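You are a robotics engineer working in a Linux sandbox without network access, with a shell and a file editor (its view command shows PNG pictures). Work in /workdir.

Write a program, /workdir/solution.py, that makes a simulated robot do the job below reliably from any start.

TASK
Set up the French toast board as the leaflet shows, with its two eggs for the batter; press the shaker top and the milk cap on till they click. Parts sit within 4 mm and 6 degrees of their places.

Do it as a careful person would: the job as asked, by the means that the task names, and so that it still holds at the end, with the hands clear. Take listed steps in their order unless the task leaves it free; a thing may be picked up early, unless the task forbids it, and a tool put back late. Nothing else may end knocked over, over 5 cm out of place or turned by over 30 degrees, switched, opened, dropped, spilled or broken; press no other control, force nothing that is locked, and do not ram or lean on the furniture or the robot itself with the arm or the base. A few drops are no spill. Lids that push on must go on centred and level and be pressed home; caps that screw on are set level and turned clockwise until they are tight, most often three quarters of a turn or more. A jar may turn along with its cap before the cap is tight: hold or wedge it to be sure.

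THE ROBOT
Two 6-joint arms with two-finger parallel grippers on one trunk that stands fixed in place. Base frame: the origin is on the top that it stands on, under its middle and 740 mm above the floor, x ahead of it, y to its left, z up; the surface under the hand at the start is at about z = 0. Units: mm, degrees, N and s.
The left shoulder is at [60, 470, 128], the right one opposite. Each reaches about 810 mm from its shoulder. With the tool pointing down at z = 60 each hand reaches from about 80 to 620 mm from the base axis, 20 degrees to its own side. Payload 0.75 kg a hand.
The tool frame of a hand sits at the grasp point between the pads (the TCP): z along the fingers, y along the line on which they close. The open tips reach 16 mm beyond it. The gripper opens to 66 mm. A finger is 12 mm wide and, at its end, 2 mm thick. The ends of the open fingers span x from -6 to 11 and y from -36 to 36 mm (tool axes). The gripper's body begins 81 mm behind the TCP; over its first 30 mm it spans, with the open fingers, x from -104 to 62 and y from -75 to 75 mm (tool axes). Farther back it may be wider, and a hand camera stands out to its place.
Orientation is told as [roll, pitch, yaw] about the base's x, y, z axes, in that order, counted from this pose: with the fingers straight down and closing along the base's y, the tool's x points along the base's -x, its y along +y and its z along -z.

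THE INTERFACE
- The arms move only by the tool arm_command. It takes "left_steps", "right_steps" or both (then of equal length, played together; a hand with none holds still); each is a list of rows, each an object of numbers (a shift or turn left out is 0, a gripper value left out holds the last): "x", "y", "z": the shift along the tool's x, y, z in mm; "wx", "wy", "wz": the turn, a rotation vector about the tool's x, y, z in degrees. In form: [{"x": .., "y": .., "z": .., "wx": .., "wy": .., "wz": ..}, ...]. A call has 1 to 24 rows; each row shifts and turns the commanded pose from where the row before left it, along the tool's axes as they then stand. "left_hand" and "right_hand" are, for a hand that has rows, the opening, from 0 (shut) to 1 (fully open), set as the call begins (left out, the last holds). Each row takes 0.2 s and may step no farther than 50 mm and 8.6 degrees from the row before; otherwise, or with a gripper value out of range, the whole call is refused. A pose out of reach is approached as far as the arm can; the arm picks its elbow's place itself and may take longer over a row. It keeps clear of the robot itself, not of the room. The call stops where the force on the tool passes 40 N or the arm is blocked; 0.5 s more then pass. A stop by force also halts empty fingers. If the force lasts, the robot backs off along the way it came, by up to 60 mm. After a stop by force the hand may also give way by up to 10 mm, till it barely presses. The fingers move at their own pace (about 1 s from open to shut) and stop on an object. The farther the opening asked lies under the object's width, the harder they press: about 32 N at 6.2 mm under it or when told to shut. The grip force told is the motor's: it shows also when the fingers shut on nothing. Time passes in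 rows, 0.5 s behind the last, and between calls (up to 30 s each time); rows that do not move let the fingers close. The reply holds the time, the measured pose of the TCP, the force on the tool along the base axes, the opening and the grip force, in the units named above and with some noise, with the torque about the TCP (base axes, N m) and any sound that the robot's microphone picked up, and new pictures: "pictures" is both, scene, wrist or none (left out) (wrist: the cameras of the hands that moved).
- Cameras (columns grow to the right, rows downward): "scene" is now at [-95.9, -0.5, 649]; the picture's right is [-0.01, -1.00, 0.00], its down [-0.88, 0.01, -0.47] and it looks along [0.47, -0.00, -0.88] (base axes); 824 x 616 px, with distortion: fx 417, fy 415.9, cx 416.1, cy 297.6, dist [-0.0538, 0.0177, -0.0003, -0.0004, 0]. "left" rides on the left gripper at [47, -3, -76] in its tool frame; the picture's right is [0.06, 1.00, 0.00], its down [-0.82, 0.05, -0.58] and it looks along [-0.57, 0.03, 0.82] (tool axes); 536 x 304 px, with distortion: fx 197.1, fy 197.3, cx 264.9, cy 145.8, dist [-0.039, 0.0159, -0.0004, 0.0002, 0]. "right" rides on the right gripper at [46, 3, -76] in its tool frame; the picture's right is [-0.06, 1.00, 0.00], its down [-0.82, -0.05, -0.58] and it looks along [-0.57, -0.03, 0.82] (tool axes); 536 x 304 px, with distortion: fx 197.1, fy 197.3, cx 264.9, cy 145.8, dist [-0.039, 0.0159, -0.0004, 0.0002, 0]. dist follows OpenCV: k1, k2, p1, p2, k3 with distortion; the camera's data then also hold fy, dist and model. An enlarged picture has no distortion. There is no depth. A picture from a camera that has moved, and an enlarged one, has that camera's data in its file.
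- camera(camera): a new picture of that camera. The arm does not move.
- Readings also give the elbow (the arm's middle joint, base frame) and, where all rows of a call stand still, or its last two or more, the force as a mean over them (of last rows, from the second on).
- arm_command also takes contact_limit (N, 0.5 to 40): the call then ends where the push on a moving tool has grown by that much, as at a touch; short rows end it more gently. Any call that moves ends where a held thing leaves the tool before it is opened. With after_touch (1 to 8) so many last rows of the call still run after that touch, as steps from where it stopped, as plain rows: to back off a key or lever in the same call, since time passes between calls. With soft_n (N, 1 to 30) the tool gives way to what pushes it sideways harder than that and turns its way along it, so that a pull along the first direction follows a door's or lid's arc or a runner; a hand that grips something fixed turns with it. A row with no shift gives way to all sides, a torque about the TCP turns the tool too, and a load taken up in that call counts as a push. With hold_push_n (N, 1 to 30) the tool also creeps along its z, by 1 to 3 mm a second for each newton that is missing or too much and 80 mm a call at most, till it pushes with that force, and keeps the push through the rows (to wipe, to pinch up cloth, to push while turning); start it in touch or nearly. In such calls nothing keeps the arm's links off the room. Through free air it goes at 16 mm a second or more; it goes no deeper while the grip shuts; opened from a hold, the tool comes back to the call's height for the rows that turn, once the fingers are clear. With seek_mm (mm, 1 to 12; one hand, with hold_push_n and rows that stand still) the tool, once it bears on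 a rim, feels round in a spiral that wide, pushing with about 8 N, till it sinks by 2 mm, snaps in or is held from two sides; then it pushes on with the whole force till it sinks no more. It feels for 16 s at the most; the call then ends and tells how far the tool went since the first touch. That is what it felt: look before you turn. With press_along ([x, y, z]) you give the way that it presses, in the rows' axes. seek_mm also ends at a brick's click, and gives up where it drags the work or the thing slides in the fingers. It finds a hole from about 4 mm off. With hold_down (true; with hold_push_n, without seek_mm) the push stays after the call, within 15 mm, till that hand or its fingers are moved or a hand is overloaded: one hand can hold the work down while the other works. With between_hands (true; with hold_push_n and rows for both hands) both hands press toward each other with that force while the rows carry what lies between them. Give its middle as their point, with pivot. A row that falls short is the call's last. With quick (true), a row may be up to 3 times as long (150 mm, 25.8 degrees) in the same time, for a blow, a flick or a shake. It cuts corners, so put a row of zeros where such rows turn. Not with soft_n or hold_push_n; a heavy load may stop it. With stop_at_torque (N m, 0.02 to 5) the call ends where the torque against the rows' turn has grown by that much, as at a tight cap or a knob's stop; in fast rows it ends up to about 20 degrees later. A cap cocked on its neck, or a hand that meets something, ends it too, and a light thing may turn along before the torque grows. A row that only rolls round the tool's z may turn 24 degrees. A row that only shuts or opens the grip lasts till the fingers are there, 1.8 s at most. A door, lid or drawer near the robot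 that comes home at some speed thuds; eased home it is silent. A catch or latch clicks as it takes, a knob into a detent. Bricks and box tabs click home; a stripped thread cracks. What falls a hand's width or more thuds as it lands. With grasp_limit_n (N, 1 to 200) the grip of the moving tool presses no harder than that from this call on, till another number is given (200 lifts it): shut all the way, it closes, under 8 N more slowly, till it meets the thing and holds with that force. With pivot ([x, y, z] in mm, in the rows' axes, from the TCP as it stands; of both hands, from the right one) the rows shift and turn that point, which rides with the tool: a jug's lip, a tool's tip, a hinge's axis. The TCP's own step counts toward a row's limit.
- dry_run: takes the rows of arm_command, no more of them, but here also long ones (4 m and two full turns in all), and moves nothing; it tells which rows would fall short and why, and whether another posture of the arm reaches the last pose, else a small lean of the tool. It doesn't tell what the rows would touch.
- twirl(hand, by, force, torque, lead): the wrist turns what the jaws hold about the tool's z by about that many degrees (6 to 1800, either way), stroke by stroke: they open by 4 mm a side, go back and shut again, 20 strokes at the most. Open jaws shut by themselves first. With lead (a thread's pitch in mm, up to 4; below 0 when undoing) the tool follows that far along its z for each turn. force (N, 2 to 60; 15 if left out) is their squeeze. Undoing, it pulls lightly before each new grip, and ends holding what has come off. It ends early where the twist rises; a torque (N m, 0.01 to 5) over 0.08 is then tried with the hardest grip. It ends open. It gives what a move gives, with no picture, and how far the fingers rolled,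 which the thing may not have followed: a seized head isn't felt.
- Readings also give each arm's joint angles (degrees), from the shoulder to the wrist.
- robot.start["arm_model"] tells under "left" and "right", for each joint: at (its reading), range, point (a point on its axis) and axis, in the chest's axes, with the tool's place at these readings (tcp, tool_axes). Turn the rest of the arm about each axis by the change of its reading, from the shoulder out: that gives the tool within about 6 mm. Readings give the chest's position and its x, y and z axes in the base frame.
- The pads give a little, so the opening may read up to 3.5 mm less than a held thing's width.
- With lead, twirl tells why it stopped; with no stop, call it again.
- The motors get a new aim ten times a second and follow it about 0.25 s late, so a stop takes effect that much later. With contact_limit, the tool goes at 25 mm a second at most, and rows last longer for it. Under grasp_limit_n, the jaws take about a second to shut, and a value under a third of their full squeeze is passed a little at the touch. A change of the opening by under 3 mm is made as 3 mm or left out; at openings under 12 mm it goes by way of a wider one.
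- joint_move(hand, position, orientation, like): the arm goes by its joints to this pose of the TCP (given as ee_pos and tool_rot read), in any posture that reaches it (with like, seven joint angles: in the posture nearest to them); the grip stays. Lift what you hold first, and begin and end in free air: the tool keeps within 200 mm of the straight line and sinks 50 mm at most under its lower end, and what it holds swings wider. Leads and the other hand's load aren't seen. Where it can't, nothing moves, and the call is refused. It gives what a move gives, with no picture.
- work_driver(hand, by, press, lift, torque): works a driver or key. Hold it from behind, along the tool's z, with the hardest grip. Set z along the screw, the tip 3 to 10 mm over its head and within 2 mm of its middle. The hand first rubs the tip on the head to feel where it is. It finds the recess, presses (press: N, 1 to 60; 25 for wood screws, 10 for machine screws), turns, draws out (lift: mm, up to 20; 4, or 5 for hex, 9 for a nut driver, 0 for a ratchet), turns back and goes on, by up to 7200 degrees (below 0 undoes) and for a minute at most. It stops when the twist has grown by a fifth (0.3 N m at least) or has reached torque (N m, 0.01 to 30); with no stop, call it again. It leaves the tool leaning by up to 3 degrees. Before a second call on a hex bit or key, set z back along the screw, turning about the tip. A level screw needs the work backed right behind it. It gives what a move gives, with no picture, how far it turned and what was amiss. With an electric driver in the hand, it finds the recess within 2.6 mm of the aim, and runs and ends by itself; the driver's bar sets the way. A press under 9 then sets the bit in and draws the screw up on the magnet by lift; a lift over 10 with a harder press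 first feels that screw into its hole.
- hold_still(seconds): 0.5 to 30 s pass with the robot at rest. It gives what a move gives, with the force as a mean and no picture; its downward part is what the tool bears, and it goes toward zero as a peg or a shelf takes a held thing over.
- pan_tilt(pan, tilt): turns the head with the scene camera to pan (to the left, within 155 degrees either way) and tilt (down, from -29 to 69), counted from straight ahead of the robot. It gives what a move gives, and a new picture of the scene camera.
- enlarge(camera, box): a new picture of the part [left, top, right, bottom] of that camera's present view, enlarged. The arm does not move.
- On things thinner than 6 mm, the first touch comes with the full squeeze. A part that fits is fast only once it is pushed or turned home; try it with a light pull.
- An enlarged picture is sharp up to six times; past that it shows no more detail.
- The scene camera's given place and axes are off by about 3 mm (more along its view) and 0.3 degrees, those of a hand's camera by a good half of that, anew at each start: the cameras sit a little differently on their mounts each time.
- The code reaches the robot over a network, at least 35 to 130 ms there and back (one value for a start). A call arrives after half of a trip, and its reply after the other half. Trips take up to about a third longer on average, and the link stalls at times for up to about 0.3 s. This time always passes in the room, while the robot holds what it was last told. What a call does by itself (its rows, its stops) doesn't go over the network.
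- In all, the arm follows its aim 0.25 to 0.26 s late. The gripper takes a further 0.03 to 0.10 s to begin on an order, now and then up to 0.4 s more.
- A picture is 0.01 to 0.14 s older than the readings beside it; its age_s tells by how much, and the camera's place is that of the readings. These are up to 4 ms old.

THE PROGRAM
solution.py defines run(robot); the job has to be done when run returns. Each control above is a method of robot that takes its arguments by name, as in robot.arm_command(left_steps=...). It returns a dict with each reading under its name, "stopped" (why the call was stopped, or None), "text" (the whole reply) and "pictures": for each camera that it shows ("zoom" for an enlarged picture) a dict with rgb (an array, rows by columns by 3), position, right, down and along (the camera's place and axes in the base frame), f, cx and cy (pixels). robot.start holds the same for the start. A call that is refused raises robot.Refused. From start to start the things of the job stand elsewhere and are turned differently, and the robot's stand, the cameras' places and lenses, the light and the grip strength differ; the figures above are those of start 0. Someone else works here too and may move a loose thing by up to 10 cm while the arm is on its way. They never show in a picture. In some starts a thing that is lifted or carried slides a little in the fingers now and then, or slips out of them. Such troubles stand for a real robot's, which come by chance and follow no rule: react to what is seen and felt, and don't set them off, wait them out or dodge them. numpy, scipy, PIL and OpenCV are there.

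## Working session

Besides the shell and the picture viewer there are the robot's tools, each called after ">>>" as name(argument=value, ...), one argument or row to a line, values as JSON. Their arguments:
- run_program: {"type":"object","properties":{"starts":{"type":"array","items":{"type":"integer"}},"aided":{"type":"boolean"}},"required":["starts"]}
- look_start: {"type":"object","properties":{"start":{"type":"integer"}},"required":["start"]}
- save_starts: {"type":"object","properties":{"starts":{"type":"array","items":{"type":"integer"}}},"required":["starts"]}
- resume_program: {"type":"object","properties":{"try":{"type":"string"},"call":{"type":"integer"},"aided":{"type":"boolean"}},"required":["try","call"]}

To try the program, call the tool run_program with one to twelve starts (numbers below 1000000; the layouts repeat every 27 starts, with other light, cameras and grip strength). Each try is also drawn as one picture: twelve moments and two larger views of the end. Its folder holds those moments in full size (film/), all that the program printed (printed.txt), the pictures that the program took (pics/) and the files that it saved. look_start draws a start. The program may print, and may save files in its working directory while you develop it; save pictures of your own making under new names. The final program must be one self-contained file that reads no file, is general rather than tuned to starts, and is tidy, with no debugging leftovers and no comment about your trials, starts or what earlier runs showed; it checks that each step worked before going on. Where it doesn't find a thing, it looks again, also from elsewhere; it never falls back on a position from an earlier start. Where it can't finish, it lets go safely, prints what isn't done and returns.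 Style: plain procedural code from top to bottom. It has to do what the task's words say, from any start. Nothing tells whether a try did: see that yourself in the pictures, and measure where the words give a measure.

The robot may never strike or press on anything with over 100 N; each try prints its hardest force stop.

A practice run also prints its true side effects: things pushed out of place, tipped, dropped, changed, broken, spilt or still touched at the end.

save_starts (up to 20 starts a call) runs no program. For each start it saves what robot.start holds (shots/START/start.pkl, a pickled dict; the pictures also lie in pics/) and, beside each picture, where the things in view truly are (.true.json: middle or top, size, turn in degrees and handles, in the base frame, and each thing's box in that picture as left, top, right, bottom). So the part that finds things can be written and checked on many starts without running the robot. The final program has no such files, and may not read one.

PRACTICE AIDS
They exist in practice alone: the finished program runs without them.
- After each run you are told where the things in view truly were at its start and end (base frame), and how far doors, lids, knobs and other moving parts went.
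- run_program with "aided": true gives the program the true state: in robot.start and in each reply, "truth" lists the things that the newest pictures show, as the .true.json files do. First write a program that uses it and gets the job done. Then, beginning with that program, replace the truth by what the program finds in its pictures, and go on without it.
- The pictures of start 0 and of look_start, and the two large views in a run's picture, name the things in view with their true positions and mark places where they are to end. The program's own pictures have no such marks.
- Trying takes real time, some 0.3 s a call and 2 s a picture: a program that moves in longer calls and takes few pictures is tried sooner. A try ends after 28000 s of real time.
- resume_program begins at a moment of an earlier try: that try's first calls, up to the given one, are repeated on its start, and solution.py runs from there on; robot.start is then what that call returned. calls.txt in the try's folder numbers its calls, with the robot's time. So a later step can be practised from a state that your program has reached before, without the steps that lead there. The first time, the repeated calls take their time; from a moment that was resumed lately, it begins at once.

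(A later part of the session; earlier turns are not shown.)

```bash
cd /workdir; ls; ls dev dev/src; wc -l dev/src/*.py; cat dev/build.sh; cat dev/harness.py; ls runs | tail -20
```

```text
dev
pics
runs
shots
solution.py
start0
dev:
__pycache__
a.jpg
a.png
addtray.py
b.png
base.py
build.sh
bundle.pkl
bundle.py
bundle0.pkl
cols.py
diag.py
e.py
ed.py
errmodel.py
fitboard.py
fric.pkl
fric.py
grip0.py
harness.py
jointlog.py
models.py
moved.py
p0.txt
p1.txt
part.sh
parts0.py
parts1.py
plot.py
probe_dry.py
rect.py
replay.py
restore.py
scat.py
sheet.py
sheet0.png
sheet1.png
sheet2.png
show_b.py
src
src_v1
sum.sh
t.py
testfind.py
testplan.py
testsurvey.py
vis.py
wrist.pkl
wristfit.py
x_servo.py

dev/src:
1_geometry.py
2_shapes.py
3_vision.py
4_kinds.py
5_arms.py
6_look.py
7_plan.py
8_act.py
  100 dev/src/1_geometry.py
   93 dev/src/2_shapes.py
  178 dev/src/3_vision.py
   95 dev/src/4_kinds.py
  158 dev/src/5_arms.py
  235 dev/src/6_look.py
  259 dev/src/7_plan.py
  339 dev/src/8_act.py
 1457 total
#!/bin/bash
cd /workdir/dev
if [ "$1" = final ]; then cat src/[1-9]_*.py > ../solution.py; else cat src/[1-9]_*.py harness.py $2 > ../solution.py; fi
python -c "import ast;ast.parse(open('/workdir/solution.py').read())"


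# ---- development harness ----
import sys as _sys, time as _time, pickle as _pickle
_sys.path.insert(0, '/workdir/dev')
np.set_printoptions(linewidth=220, suppress=True, precision=2)
_D = Record(out=None, job=None, n=0, t0=_time.time(), truth=[], pic=0)
def dbg(*a): print(f"[{_D.n}]", *a, file=_D.out, flush=True)
class _Log:
    def __init__(s, robot):
        s._r = robot; s.start = robot.start; s.Refused = robot.Refused; s._f = open('log.pkl', 'wb'); s._put('start', {}, robot.start)
    def _put(s, name, kw, r):
        q = dict(r); q['pictures'] = {c: {k: v for k, v in p.items() if k != 'rgb'} for c, p in r.get('pictures', {}).items()}
        _pickle.dump((_D.n, name, kw, q), s._f); s._f.flush()
        if r.get('pictures'): _D.truth = r.get('truth', []); _D.pic += 1
        if r.get('stopped'): dbg('STOPPED', r['stopped'])
        for k in r:
            if 'sound' in k or 'heard' in k or 'click' in k: dbg('SOUND', r[k], 'F', r['left_wrist_force'], r['right_wrist_force'])
    def __getattr__(s, name):
        def call(**kw):
            _D.n += 1
            r = getattr(s._r, name)(**kw); s._put(name, kw, r); return r
        return call
_TN = {'board': 'station board', 'tub': 'dipping tub', 'vanilla': 'vanilla bottle', 'cap': 'milk bottle cap', 'shaker': 'square cinnamon shaker', 'milk': 'small milk bottle', 'egg': 'white egg', 'fork': 'beating fork', 'top': 'shaker top', 'tray': 'tray'}
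_MID = {'board': 36, 'tub': 38.5, 'vanilla': 44.5, 'cap': 6.2, 'shaker': 39.5, 'milk': 55, 'egg': 28, 'fork': 88, 'top': 8.2, 'tray': 6}
def _truth(thing):
    c = apply(thing.pose, [0, 0, _MID[thing.name]]); ts = [t for t in _D.truth if _TN[thing.name] in t['name'] and 'centre' in t]
    if not ts: return ''
    t = min(ts, key=lambda t: np.linalg.norm(c - t['centre']))
    return f"| e-t {(c - t['centre']).round(1)} yaw {t.get('yaw')} tilt {t.get('tilt')} z {t.get('foot_top_z')[0]}"
def _overlay(tag, views, bodies, others):
    ims = []
    for v in views:
        im = np.clip(v.image - 25, 0, 255).astype(np.uint8)
        P, n, _ = edge_points(v, bodies, others, 6)
        if len(P):
            uv = project(v, P); r, g = edge_offsets(v, uv, n, 2); ok = (np.abs(r) < 1.2) & (alignment(v.grain, uv, n) > 0.1)
            for (a, b), k in zip(uv, ok): cv2.circle(im, (int(a * 16), int(b * 16)), 14, (0, 255, 255) if k else (255, 0, 255), -1, cv2.LINE_AA, 4)
        ims.append(cv2.resize(im, (int(im.shape[1] * 400 / im.shape[0]), 400), interpolation=cv2.INTER_AREA if im.shape[0] > 400 else cv2.INTER_CUBIC))
    cv2.imwrite(f'o{_D.n:04d}_{tag}.jpg', np.hstack(ims)[..., ::-1], [1, 88])
def _wrap(name):
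    def deco(f):
        g = globals()[name]; globals()[name] = lambda *a, **k: f(g, *a, **k)
    return deco
@_wrap('match')
def _(g, views, bodies, others, pivot, spread):
    f = _D.fit = g(views, bodies, others, pivot, spread)
    _overlay('cal' if spread.shape[1] > 6 else 'fit', views, [(s, getattr(f, 'change', np.eye(4)) @ T) for s, T in bodies], others)
    f.twist = spread @ f.amounts if f.count else None
    return f
@_wrap('fit_thing')
def _(g, job, thing, guess, views, *a, **k):
    r = g(job, thing, guess, views, *a, **k); f = _D.fit; t = Record(name=thing.name, pose=r.pose)
    dbg('  fit', _sys._getframe(3 if _sys._getframe(2).f_code.co_name == 'refine' else 2).f_code.co_name, thing.name, len(views), f'share {r.share:.2f}/{f.outline:.2f} n {f.count} d', None if f.twist is None else f.twist.round(1), r.pose[:3, 3].round(1), f'yaw {heading(r.pose):.1f} tilt {tilt(r.pose[:3,2]):.1f}', _truth(t))
    return r
@_wrap('hand_view')
def _(g, job, arm, *a, **k):
    v = g(job, arm, *a, **k); f = _D.fit
    dbg('  cal', arm.name, f'share {f.share:.2f} n {f.count} d', None if f.twist is None else f.twist.round(1), 'off', arm.errors[:6].round(1))
    return v
@_wrap('likeness')
def _(g, job, thing, views):
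    r = g(job, thing, views); _D.hm.append(f'{thing.name[:3]} {r:.2f}'); return r
@_wrap('in_reach')
def _(g, job, arm, tool):
    r = g(job, arm, tool)
    if not r: dbg('  unreachable', arm.name, tool[:3, 3].round(), joints_for(arm, tool).round())
    return r
@_wrap('survey')
def _(g, job):
    _D.hm = []; g(job); dbg('SURVEY', *_D.hm)
    for p in job.parts:
        if p.tried and p.pose is not None and seat_pose(p) is not None and (p is _D.part or not is_seated(p)):
            dbg('SEAT', p.name, twist_of(inverse(seat_pose(p)) @ p.pose, np.zeros(3)).round(1), is_seated(p), p.clicked)
_D.part = None
@_wrap('plan_move')
def _(g, job, thing, origin, *a, **k):
    t = _time.time(); p = g(job, thing, origin, *a, **k); _D.part = thing
    if _sys._getframe(2).f_code.co_name == 'plan_relay' and (p is None or origin is not thing.pose): return p
    dbg('PLAN', thing.name, None if p is None else f"{p.arm.name} gap {p.gap} tilt {tilt(-(origin @ p.grip)[:3,2]):.0f} q {joints_for(p.arm, origin @ p.grip).round()} -> {joints_for(p.arm, p.goal @ p.grip).round()}", f'{_time.time()-t:.1f}s total {_time.time()-_D.t0:.0f}s pics {_D.pic}')
    _D.goal = None if p is None else p.goal
    return p
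@_wrap('follow')
def _(g, job, arm, path, *a, **k):
    r = g(job, arm, path, *a, **k); T = tool_pose(arm)
    if arm.held is None: dbg('    go', len(path), 'miss', twist_of(T @ inverse(path[-1]), path[-1][:3, 3]).round(1), f'z {T[2,3]:.1f} F', np.array(r[arm.name + '_wrist_force']))
    else: dbg('    go', len(path), 'part-goal', twist_of(T @ arm.held @ inverse(_D.goal), _D.goal[:3, 3]).round(1), 'F', np.array(r[arm.name + '_wrist_force']), 'gap', arm.gap)
    return r
@_wrap('lower')
def _(g, *a):
    h = g(*a); dbg('  LOWER', round(h, 1)); return h
@_wrap('set_fingers')
def _(g, job, arm, *a, **k):
    r = g(job, arm, *a, **k); dbg('  fingers', a, 'gap', arm.gap, 'force', r[arm.name + '_grasp_force']); return r
@_wrap('share_out')
def _(g, job):
    _pickle.dump(dict(n=_D.n, job={k: v for k, v in vars(job).items() if k not in ('robot', 'arms', 'things', 'parts', 'board', 'trays')},
        items=[{k: v for k, v in vars(x).items() if k not in ('kind', 'base', 'seat', 'entry')} for x in job.arms + job.things]), open(f'state{_D.n}.pkl', 'wb'))
    g(job)
def print(*a, _p=print, **k):
    _p(*a, **k)
    if 'file' not in k and _D.out: _p(f'[{_D.n}] PRINT', *a, file=_D.out, flush=True)
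@_wrap('run')
def _(g, robot):
    _D.out = open('debug.txt', 'w')
    try:
        if robot.start['time'] > 0:
            path = open('/workdir/dev/resume.txt').read().strip(); st = _pickle.load(open(path, 'rb')); _D.n = st['n']
            job = make_job(_Log(robot)); vars(job).update(st['job'])
            for a, b in zip(job.arms + job.things, st['items']): vars(a).update(b)
            dbg('RESUMED', path, [p.name for p in work(job)])
        else: g(_Log(robot))
    finally: dbg('END', f'{_time.time()-_D.t0:.0f}s pics {_D.pic}')
023_start16
023_start19
023_start2
023_start23
023_start4
023_start5
023_start6
023_start8
024_start29
024_start31
024_start34
024_start41
024_start44
024_start45
024_start47
024_start48
024_start49
024_start51
024_start52
024_start53
```

```bash
cd /workdir/dev/src; cat 1_*.py 2_*.py 3_*.py 4_*.py
```

```text
"""Sets up the French toast board with two soft-jointed arms.

Every thing is known by its shape, which is matched to the edges in the pictures. The hand
cameras also tell how far the arms' readings are off. Each step of the leaflet is planned clear of
everything else, carried out by feel, checked with the scene camera and repeated if it failed.
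Units are mm, degrees and N; a pose is a 4 x 4 matrix.
"""
from itertools import product
from types import SimpleNamespace as Record

import cv2
import numpy as np
from scipy.spatial import ConvexHull
from scipy.spatial.transform import Rotation


class Setback(Exception):
    """A move did not go as planned."""


# Geometry

def turn(vector):
    return cv2.Rodrigues(np.radians(np.array(vector, float)))[0]


def turn_of(matrix):
    return Rotation.from_matrix(matrix[:3, :3]).as_rotvec(degrees=True)


def pose(place=(0, 0, 0), rotation=np.eye(3)):
    matrix = np.eye(4)
    matrix[:3, :3], matrix[:3, 3] = rotation, place
    return matrix


def yawed(angle):
    return pose(rotation=turn([0, 0, angle]))


def raised(frame, height):
    return pose([0, 0, height]) @ frame


def inverse(frame):
    return pose(-frame[:3, 3] @ frame[:3, :3], frame[:3, :3].T)


def apply(frame, points):
    return np.asarray(points, float) @ frame[:3, :3].T + frame[:3, 3]


def unit(vectors):
    return vectors / np.maximum(np.linalg.norm(vectors, axis=-1, keepdims=True), 1e-9)


def tilt(axis):
    return np.degrees(np.arccos(np.clip(axis[2], -1, 1)))


def heading(frame):
    return np.degrees(np.arctan2(frame[1, 0], frame[0, 0]))


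def motion(twist, pivot):
    """The rigid motion that shifts the pivot by twist[:3] and turns about it by twist[3:]."""
    rotation = turn(twist[3:])
    return pose(pivot - rotation @ pivot + twist[:3], rotation)


def twist_of(change, pivot):
    return np.r_[apply(change, pivot) - pivot, turn_of(change)]


def between(start, end, shares):
    twist = twist_of(end @ inverse(start), start[:3, 3])
    return [motion(twist * share, start[:3, 3]) @ start for share in shares]


def span(start, end):
    """How far apart two poses are, with a degree counted as 5 mm."""
    return max(np.linalg.norm((end - start)[:3, 3]), 5 * np.linalg.norm(turn_of(inverse(start) @ end)))


def milestones(frames):
    return np.cumsum([0, *(span(start, end) + 1e-6 for start, end in zip(frames, frames[1:]))])


def eased(steps):
    return (1 - np.cos(np.linspace(0, np.pi, int(steps) + 3)[1:])) / 2


def paced(frames, stride=18):
    """Poses about a stride apart along this line of poses, which start and stop gently."""
    marks = milestones(frames)
    places = np.interp(eased(marks[-1] / stride) * marks[-1], marks, range(len(marks)))
    legs = np.minimum(places.astype(int), len(frames) - 2)
    return [between(frames[leg], frames[leg + 1], [place - leg])[0] for leg, place in zip(legs, places)]


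# Shapes, each in its own frame with z up from its foot

def ring(radius, z, at=(0, 0), across=None):
    angles = np.radians(np.arange(0, 360, 6))
    return np.column_stack([at[0] + radius * np.cos(angles),
                            at[1] + (across or radius) * np.sin(angles), z + 0 * angles])


def lathe(*profile, at=(0, 0)):
    return np.vstack([ring(radius, z, at) for radius, z in profile])


def rectangle(a, b, z, at=(0, 0), corner=0):
    angles = np.linspace(0, np.pi / 2, 5 if corner else 1)
    arc = np.column_stack([np.cos(angles), np.sin(angles)]) * corner + [a - corner, b - corner]
    outline = np.vstack([arc, arc[::-1] * [-1, 1], -arc, arc[::-1] * [1, -1]]) + at
    return np.column_stack([outline, np.full(len(outline), z)])


def box(xs, ys, zs):
    return np.array(list(product(xs, ys, zs)), float)


def labels(radius, half_angle, low, high):
    angles = np.radians(np.linspace(-half_angle, half_angle, 17))
    arc = radius * np.column_stack([np.sin(angles), np.cos(angles), 0 * angles])
    outline = np.vstack([arc + [0, 0, low], arc[::-1] + [0, 0, high]])
    return [outline, outline * [-1, -1, 1]]


def shape(hulls=(), lines=(), blocks=(), hollow=False):
    """Hulls are convex solids whose outline shows, blocks only take up room, lines are edges."""
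    solids = []
    for points in blocks if hollow else [*hulls, *blocks]:
        planes = np.unique(ConvexHull(points).equations.round(4), axis=0)
        middle = points.mean(0)
        solids.append(Record(points=points, planes=planes, middle=middle,
                             radius=np.linalg.norm(points - middle, axis=1).max()))
    return Record(hulls=hulls, lines=lines, solids=solids,
                  points=np.vstack([*hulls, *lines, *blocks]))


BOARD_TOP, HOLE_FLOOR, ROW = 30.3, 16, -68
OVALS, EGG_HOLES = [(-95, 45), (95, 45)], [(-165, ROW), (-100, ROW)]
MILK_HOLE, SQUARE_HOLE, VANILLA_HOLE, TUBE = (-22, ROW), (54, ROW), (118, ROW), (172.2, ROW)
TUBE_TOP = 72
TUB_FOOT = ring(52.3, 3.3, across=38.5)
TUB_RIM = ring(82.2, 66.3 + 11.5 * ring(1, 0)[:, 0] ** 2, across=53.7)
FORK_HEAD = np.array([(0, y, z) for y, z in [
    (2.9, 91), (2.9, 118), (11.7, 132), (11.7, 140), (10.2, 176), (8.5, 176), (7, 140),
    (5.5, 140), (4, 176), (2.3, 176), (0.7, 140)]], float)
FORK_OUTLINE = np.vstack([FORK_HEAD, FORK_HEAD[::-1] * [1, -1, 1]])
SHAKER_LABEL = box((20.8,), (-18, 18), (18.5, 47.9))[[0, 1, 3, 2]]

BOARD = shape(
    lines=[rectangle(200, 110, BOARD_TOP), rectangle(22, 22, BOARD_TOP, SQUARE_HOLE),
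           *(ring(59.2, BOARD_TOP, at, 43.8) for at in OVALS),
           *(ring(21.3, BOARD_TOP, at) for at in EGG_HOLES),
           ring(27.5, BOARD_TOP, MILK_HOLE), ring(18.2, BOARD_TOP, VANILLA_HOLE),
           ring(12.2, TUBE_TOP, TUBE), ring(8.6, TUBE_TOP - 1.8, TUBE)],
    blocks=[box((-200, 200), (-110, 110), (0, BOARD_TOP)),
            lathe((12.2, BOARD_TOP), (12.2, TUBE_TOP - 4), at=TUBE)])
TRAY = shape(
    [np.vstack([rectangle(104.3, 154.3, z, corner=12) for z in (0.5, 11)])], hollow=True,
    blocks=[box((-100, 100), (-150, 150), (0, 4)),
            *(box((s * 99.5, s * 103.5), (-148, 148), (0, 11.4)) for s in (1, -1)),
            *(box((-98, 98), (s * 149.5, s * 153.5), (0, 11.4)) for s in (1, -1))])
TUB = shape([np.vstack([ring(49.3, 0, across=35.5), TUB_FOOT, TUB_RIM])], [TUB_RIM])
EGG = shape([lathe(*((22 * np.sin(a) * (1 + 0.104 * np.cos(a)), 28.5 * (1 - np.cos(a)))
                     for a in np.linspace(0.05, np.pi - 0.05, 21)))])
MILK = shape([lathe((22.5, 0), (26, 3.5), (26, 66.2), (21.4, 78), (16, 92.6)),
              lathe((16, 92.6), (16, 103.4)), lathe((17.5, 103.4), (17.5, 109.2), (16, 110.7))],
             labels(26, 60, 24.3, 56))
SHAKER = shape([np.vstack([rectangle(17, 17, 0), rectangle(20.8, 20.8, 3.8, corner=3.8),
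                           rectangle(20.8, 20.8, 63.6, corner=3.8), rectangle(17, 17, 67.4)]),
                lathe((16.9, 67.4), (16.9, 78.5), (16, 79.4))],
               [ring(14.6, 79.4), *(apply(yawed(a), SHAKER_LABEL) for a in range(0, 360, 90))])
VANILLA = shape([lathe((14.4, 0), (17.1, 2.7), (17.1, 56), (14.2, 62), (10.9, 66), (9, 69.4)),
                 lathe((10.9, 74.2), (10.9, 88.3), (10.2, 89))], labels(17.1, 61, 20.2, 45.7))
CAP = shape([lathe((20.5, 0), (20.5, 12.2))], [ring(20.5, 12.2)])
TOP = shape([lathe((19.7, 0), (19.7, 16.4))], [ring(19.7, 16.4)])
FORK = shape([lathe((4.9, 0), (7.3, 2.8), (7.3, 87.4), (5.3, 91.3))], [FORK_OUTLINE])


def fingers(gap):
    finger = np.vstack([box((-5, 9), (0, 3), (16.5,)), box((-22, 30), (0, 38), (-62, -81))])
    return [(finger + [0, gap / 2, 0]) * [1, side, 1] for side in (1, -1)]


GRIPPER_BODY = [box((-26, 26), (-75, 75), (-111, -81)), box((-104, -26), (-23, 23), (-165, -81)),
                box((26, 62), (-16, 16), (-111, -78)), box((-32, 32), (-38, 38), (-225, -111))]


# Matching shapes to pictures. A body is a pair of a shape and its pose.

def make_view(picture, correction):
    axes = np.column_stack([picture[key] for key in ("right", "down", "along")])
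    frame = correction @ pose(picture["position"], Rotation.from_matrix(axes).as_matrix())
    image = cv2.GaussianBlur(picture["rgb"].astype(np.float32) + 25, (0, 0), 0.8)
    slope = (cv2.Sobel(image, -1, 1, 0) + 1j * cv2.Sobel(image, -1, 0, 1)) / (8 * image)
    grain = (slope ** 2).sum(2) / ((np.abs(slope) ** 2).sum(2) + 0.04 ** 2)
    return Record(frame=frame, image=image, size=np.array(image.shape[1::-1]), f=picture["f"],
                  centre=np.array([picture["cx"], picture["cy"]]),
                  grain=np.dstack([grain.real, grain.imag]).astype(np.float32))


def project(view, points):
    local = (points - view.frame[:3, 3]) @ view.frame[:3, :3]
    return view.centre + view.f * local[..., :2] / np.maximum(local[..., 2:], 1)


def in_picture(view, pixels, margin=3):
    return ((pixels > margin) & (pixels < view.size - 1 - margin)).all(-1)


def sample(image, pixels):
    spots = pixels.reshape(-1, *pixels.shape[-2:]).astype(np.float32)
    values = cv2.remap(image, spots, None, cv2.INTER_LINEAR, borderMode=cv2.BORDER_REPLICATE)
    return values.reshape(pixels.shape[:-1] + image.shape[2:])


def hidden(points, eye, bodies):
    covered = np.zeros(len(points), bool)
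    for form, frame in bodies:
        local, origin = apply(inverse(frame), points), apply(inverse(frame), eye)
        rays = unit(local - origin)
        for solid in form.solids:
            miss = np.linalg.norm(np.cross(solid.middle - origin, rays), axis=1)
            near = np.flatnonzero((miss < solid.radius) & ~covered)
            normals, offsets = solid.planes[:, :3], solid.planes[:, 3] + 0.5
            at_point, at_eye = local[near] @ normals.T + offsets, normals @ origin + offsets
            cut = at_point / (at_point - at_eye + 1e-9)
            enters = np.where(at_point > at_eye, cut, 0).max(1, initial=0)
            leaves = np.where(at_point > at_eye, 1, cut).min(1, initial=1)
            covered[near] = (enters < leaves) & (at_eye > 0).any()
    return covered


def edge_points(view, bodies, others=(), spacing=5):
    """Points on the bodies' edges that the view shows, their normals in it, and which lie on hulls."""
    eye = view.frame[:3, 3]
    loops = [apply(frame, line) for form, frame in bodies for line in form.lines]
    on_lines = sum(map(len, loops))
    for form, frame in bodies:
        for hull in form.hulls:
            points = apply(frame, hull)
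            ahead = unit(points.mean(0) - eye)
            side = unit(np.cross(ahead, [0.3, 0.5, 0.8]))
            flat = (points - eye) @ np.column_stack([side, np.cross(ahead, side)])
            flat *= 1000 / np.maximum((points - eye) @ ahead, 1)[:, None]
            loops.append(points[cv2.convexHull(flat.astype(np.float32), returnPoints=False)[:, 0]])
    starts = np.vstack(loops)
    spans = np.vstack([np.roll(loop, -1, 0) for loop in loops]) - starts
    counts = (np.linalg.norm(spans, axis=1) / 3).astype(int) + 1
    steps = np.repeat(spans / counts[:, None], counts, 0)
    starts = np.repeat(starts, counts, 0) + steps * np.concatenate([*map(np.arange, counts)])[:, None]
    begin, end = project(view, starts), project(view, starts + steps)
    lengths = np.linalg.norm(end - begin, axis=1) * in_picture(view, begin)
    lengths *= (starts - eye) @ view.frame[:3, 2] > 45
    run = np.cumsum(lengths)
    marks = np.arange(spacing / 2, run[-1], spacing)
    k = np.searchsorted(run, marks)
    points = starts[k] + steps[k] * (1 - (run[k] - marks) / lengths[k])[:, None]
    shown = in_picture(view, project(view, points)) & ~hidden(points, eye, [*bodies, *others])
    return points[shown], unit(end - begin)[k][shown, ::-1] * [1, -1], k[shown] >= counts[:on_lines].sum()


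def edge_offsets(view, pixels, normals, reach):
    """How far along each normal the likeliest edge of the picture lies, and its contrast."""
    offsets = np.arange(-reach - 1.5, reach + 1.6, 0.5)
    along = np.arange(-2, 3)[:, None, None] * (normals[:, ::-1] * [1, -1])[:, None, None]
    grid = pixels[:, None, None] + along + offsets[:, None] * normals[:, None, None]
    profile = sample(view.image, grid).mean(1)
    profile /= profile.mean(1, keepdims=True)
    slope, offsets = np.linalg.norm(profile[:, 2:] - profile[:, :-2], axis=2), offsets[2:-2]
    before, peak, after = slope[:, :-2], slope[:, 1:-1], slope[:, 2:]
    worth = (peak >= before) * (peak > after) * np.sqrt(peak) * np.exp(-(offsets / reach) ** 2)
    best = np.arange(len(pixels)), worth.argmax(1)
    before, peak, after = before[best], peak[best], after[best]
    fine = 0.25 * (before - after) / np.minimum(before - 2 * peak + after, -1e-9)
    return offsets[best[1]] + fine * (worth[best] > 0), peak * (worth[best] > 0)


def alignment(grain, pixels, normals):
    """How well the picture's edges at these pixels run across these normals, from -1 to 1."""
    doubled = np.column_stack([normals[:, 0] ** 2 - normals[:, 1] ** 2, 2 * normals.prod(1)])
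    return (sample(grain, pixels) * doubled).sum(-1)


def agreement(views, bodies, others):
    """The alignment at each point of the bodies' edges in the views."""
    scores = [np.zeros(0)]
    for view in views:
        points, normals, _ = edge_points(view, bodies, others, 3)
        if len(points):
            scores.append(alignment(view.grain, project(view, points), normals))
    return np.concatenate(scores)


def pixel_rates(view, points, pivot):
    pixels = project(view, points)
    rates = [project(view, apply(motion(twist, pivot), points)) - pixels for twist in np.eye(6) / 100]
    return pixels, 100 * np.stack(rates, -1)


def rough_match(views, bodies, others, pivot, spread):
    """Tries random motions, ever finer, and gives the one that lays most edges onto edges."""
    sights = []
    for view in views:
        points, normals, _ = edge_points(view, bodies, others)
        if len(points) >= 10:
            few = slice(None, None, len(points) // 150 + 1)
            pixels, rates = pixel_rates(view, points[few], pivot)
            sights.append((view, pixels, normals[few], rates @ spread))
    size = spread.shape[1]
    if not sights:
        return np.zeros(size)
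    rates = np.concatenate([sight[3] for sight in sights])
    gains, modes = np.linalg.eigh(np.einsum("nai,naj->ij", rates, rates) / len(rates))
    random = np.random.default_rng(0)
    trials = 1.3 * random.normal(size=(5000, size)) * np.linspace(0, 1, 5000)[:, None] ** 0.2
    for blur in np.geomspace(max(np.sqrt(gains.sum()) / 5, 1.2), 1.2, 4):
        grains = [cv2.GaussianBlur(sight[0].grain, (0, 0), blur) for sight in sights]
        for _ in range(3):
            score = sum(alignment(grain, pixels + np.einsum("nai,mi->mna", rates, trials), normals).sum(1)
                        for grain, (_, pixels, normals, rates) in zip(grains, sights))
            best = trials[np.argsort(-score * np.exp(-0.01 * (trials ** 2).sum(1)))[:50]]
            strides = np.minimum(0.5 * blur / np.sqrt(np.abs(gains) + 1e-9), 0.4)
            trials = np.vstack([best, np.repeat(best, 16, 0) + random.normal(size=(800, size)) * strides @ modes.T])
    return best[0]


def rarity(normals, chosen):
    """Weights for the chosen edge points by which all directions of edges count alike."""
    return chosen / (15 + (np.abs(normals @ normals[chosen].T) > 0.95).sum(1))


def match(views, bodies, others, pivot, spread):
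    """Moves the bodies together till their edges fit the views.

    The motion is the twist spread @ amounts about the pivot, with amounts about 1 in size. Gives
    that motion, the amounts, their covariance, and the shares of all edge points and of those on the
    outlines that were found.
    """
    amounts = rough_match(views, bodies, others, pivot, spread)
    for reach in (5, 3, 2, 2):
        change = motion(spread @ amounts, pivot)
        parts = []
        for view in views:
            points, normals, outer = edge_points(view, [(form, change @ frame) for form, frame in bodies], others)
            if len(points) >= 10:
                pixels, rates = pixel_rates(view, points, apply(change, pivot))
                parts.append((np.einsum("na,nai->ni", normals, rates) @ spread,
                              *edge_offsets(view, pixels, normals, reach), alignment(view.grain, pixels, normals),
                              rarity(normals, outer >= 0), rarity(normals, outer)))
        if not parts:
            return Record(change=np.eye(4), share=0, outline=0, count=0)
        rates, offsets, contrast, aligned, all_edges, outlines = map(np.concatenate, zip(*parts))
        step = np.zeros(len(amounts))
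        for _ in range(4):
            misfit = (offsets - rates @ step) / (reach / 3.5)
            weights = 0.25 * contrast ** 2 / (contrast ** 2 + 0.04 ** 2) / (1 + misfit ** 2) ** 2
            information = rates.T @ (rates * weights[:, None]) + np.eye(len(amounts))
            step = np.linalg.solve(information, rates.T @ (weights * offsets) - amounts)
        amounts = amounts + step
    found = (np.abs(offsets - rates @ step) < 1.2) & (aligned > 0.1)
    return Record(change=motion(spread @ amounts, pivot), amounts=amounts, covariance=np.linalg.inv(information),
                  share=found @ all_edges / all_edges.sum(), outline=found @ outlines / max(outlines.sum(), 1),
                  count=len(found))


# The kinds of things, and the ways a hand can hold them

DOWN = np.diag([-1.0, 1.0, -1.0])

# Bounds on log(red / green), log(blue / green) and log(green), less those of the table
WOOD = [(-0.1, 0.3), (-0.55, 0.15), (-0.6, 0.4)]
COOL = [(-9, -0.1), (-9, 9), (-9, 9)]
SLATE = [(-0.48, -0.13), (0.12, 0.5), (-1.1, -0.05)]
GREEN = [(-9, -0.5), (-9, -0.1), (-9, 9)]
RED = [(0.6, 9), (-9, 9), (-9, 9)]
BLUE = [(-9, -0.55), (0.55, 9), (-9, 9)]
BROWN = [(0.2, 0.7), (-0.8, 0), (-1.6, -0.2)]
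WHITE = [(-0.28, 0.02), (0.03, 0.36), (-0.45, 9)]
BLACK = [(-0.4, 0.2), (-0.1, 0.5), (-9, -0.6)]
STEEL = [(-0.3, 0.03), (0.04, 0.38), (-1.1, 0.9)]


def grips_at(site, slants, below):
    """Tool poses that close along the site's y, with the fingertips this far along its z."""
    grips = []
    for slant, roll in product(slants, (0, 180)):
        angle = np.radians(abs(slant))
        pad = [2, 0, 16.5 - (below - 7 * np.sin(angle)) / np.cos(angle)]
        grips.append(site @ pose(rotation=turn([0, slant, 0]) @ turn([0, 0, roll])) @ inverse(pose(pad)))
    return grips


def round_grips(height, below, slants=(0, 12, 22, 32, 42, 54)):
    return [grip for angle in range(0, 360, 15)
            for grip in grips_at(pose([0, 0, height], turn([0, 0, angle]) @ DOWN), slants, below)]


def side_grips(height, below, slants, step=15):
    """Grips from the side of an upright thing, leaning toward its head."""
    return [grip for angle in range(0, 360, step)
            for grip in grips_at(pose([0, 0, height], turn([0, 0, angle]) @ turn([0, 90, 0])), slants, below)]


def rim_grips():
    grips = []
    for k in (*range(7, 24, 2), *range(37, 54, 2)):
        across = unit(np.cross(TUB_RIM[k + 1] - TUB_RIM[k - 1], TUB_RIM[k] - TUB_FOOT[k]))
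        down = unit(across * across[2] - [0, 0, 1])
        site = pose(TUB_RIM[k] + 12 * down, np.column_stack([np.cross(across, down), across, down]))
        grips += grips_at(site, (-45, -30, -15, 0, 15, 30, 45), 11)
    return grips


def axis(*heights):
    return box((-2, 2), (-2, 2), heights)


def kind(form, colours, period, holds=(), squeeze=200, spins=True, rests=((0, 0),), falls=(), belt=None):
    """Colours are pairs of a colour and points that show it; the middle of the first is the mark.
    The thing looks the same after a turn by its period (0: any turn), and spins if it fits its place
    at any turn. Holds are pairs of a width and grips, the best first. Rests are pairs of a tilt and a
    height over the ground at which it is laid out, falls further tilts that it may have after a slip.
    The belt of a bottle runs round it through its labels."""
    return Record(form=form, colours=colours, mark=colours[0][1].mean(0), period=period, holds=holds,
                  squeeze=squeeze, spins=spins, rests=rests, falls=falls, belt=belt)


def resting(sort, lean, yaw):
    """The pose, so tilted and turned, with the mark over the origin and the lowest point at z = 0."""
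    frame = pose(rotation=turn([0, 0, yaw]) @ turn([0, lean, 0])) @ pose(-sort.mark)
    return raised(frame, -apply(frame, sort.form.points)[:, 2].min())


def along_tray(out):
    sides, ends = box((-104 - out, 104 + out), range(-135, 136, 45), (2,)), box(range(-80, 81, 40), (-154 - out, 154 + out), (2,))
    return np.vstack([sides, ends])


KINDS = {
    "board": kind(BOARD, [(WOOD, axis(30))], 360),
    "tray": kind(TRAY, [(SLATE, box((-85, 0, 85), range(-135, 136, 54), (4,))), (COOL, along_tray(-12)),
                        (WOOD, along_tray(14))], 180),
    "tub": kind(TUB, [(GREEN, ring(50, 35, across=32)[::5])], 180, [(2, rim_grips())], spins=False),
    "vanilla": kind(VANILLA, [(RED, axis(80, 86))], 180, [(22, round_grips(82, 10))],
                    belt=lathe((17.1, 22.5), (17.1, 43))),
    "cap": kind(CAP, [(BLUE, ring(12, 8)[::10])], 0, [(41, round_grips(10, 8)), (41, round_grips(11, 2.3))]),
    "shaker": kind(SHAKER, [(BROWN, axis(62, 72, 78))], 90, [(34, round_grips(76, 6.5))], spins=False),
    "milk": kind(MILK, [(WHITE, axis(75, 90, 105))], 180, [(35, round_grips(106, 12))],
                 belt=lathe((26, 27), (26, 53))),
    "egg": kind(EGG, [(WHITE, ring(8, 32)[::10])], 0, [(44, round_grips(26, 8.5))], squeeze=9,
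                falls=(25, 50, 75, 100, 125)),
    "fork": kind(FORK, [(BLACK, axis(9, 27, 45, 63, 81)), (WHITE, box((0,), (-1, 1), (105, 120, 128, 135)))], 180,
                 [(2.5, [grip for angle in (90, 270) for grip in grips_at(pose([0, 0, 166], turn([0, 0, angle]) @ DOWN),
                                                                          (0, 12, 22, 32, 42, 52), 12)]),
                  *((14.6, side_grips(56, below, (52, 45, 38, 28, 15))) for below in (8.5, 5.8))],
                 rests=((90, 6.7), (90, 0))),
    "top": kind(TOP, [(STEEL, ring(12, 14)[::10])], 0, [(39.4, round_grips(12, 8.5)), (39.4, round_grips(14, 4.5))]),
}
```

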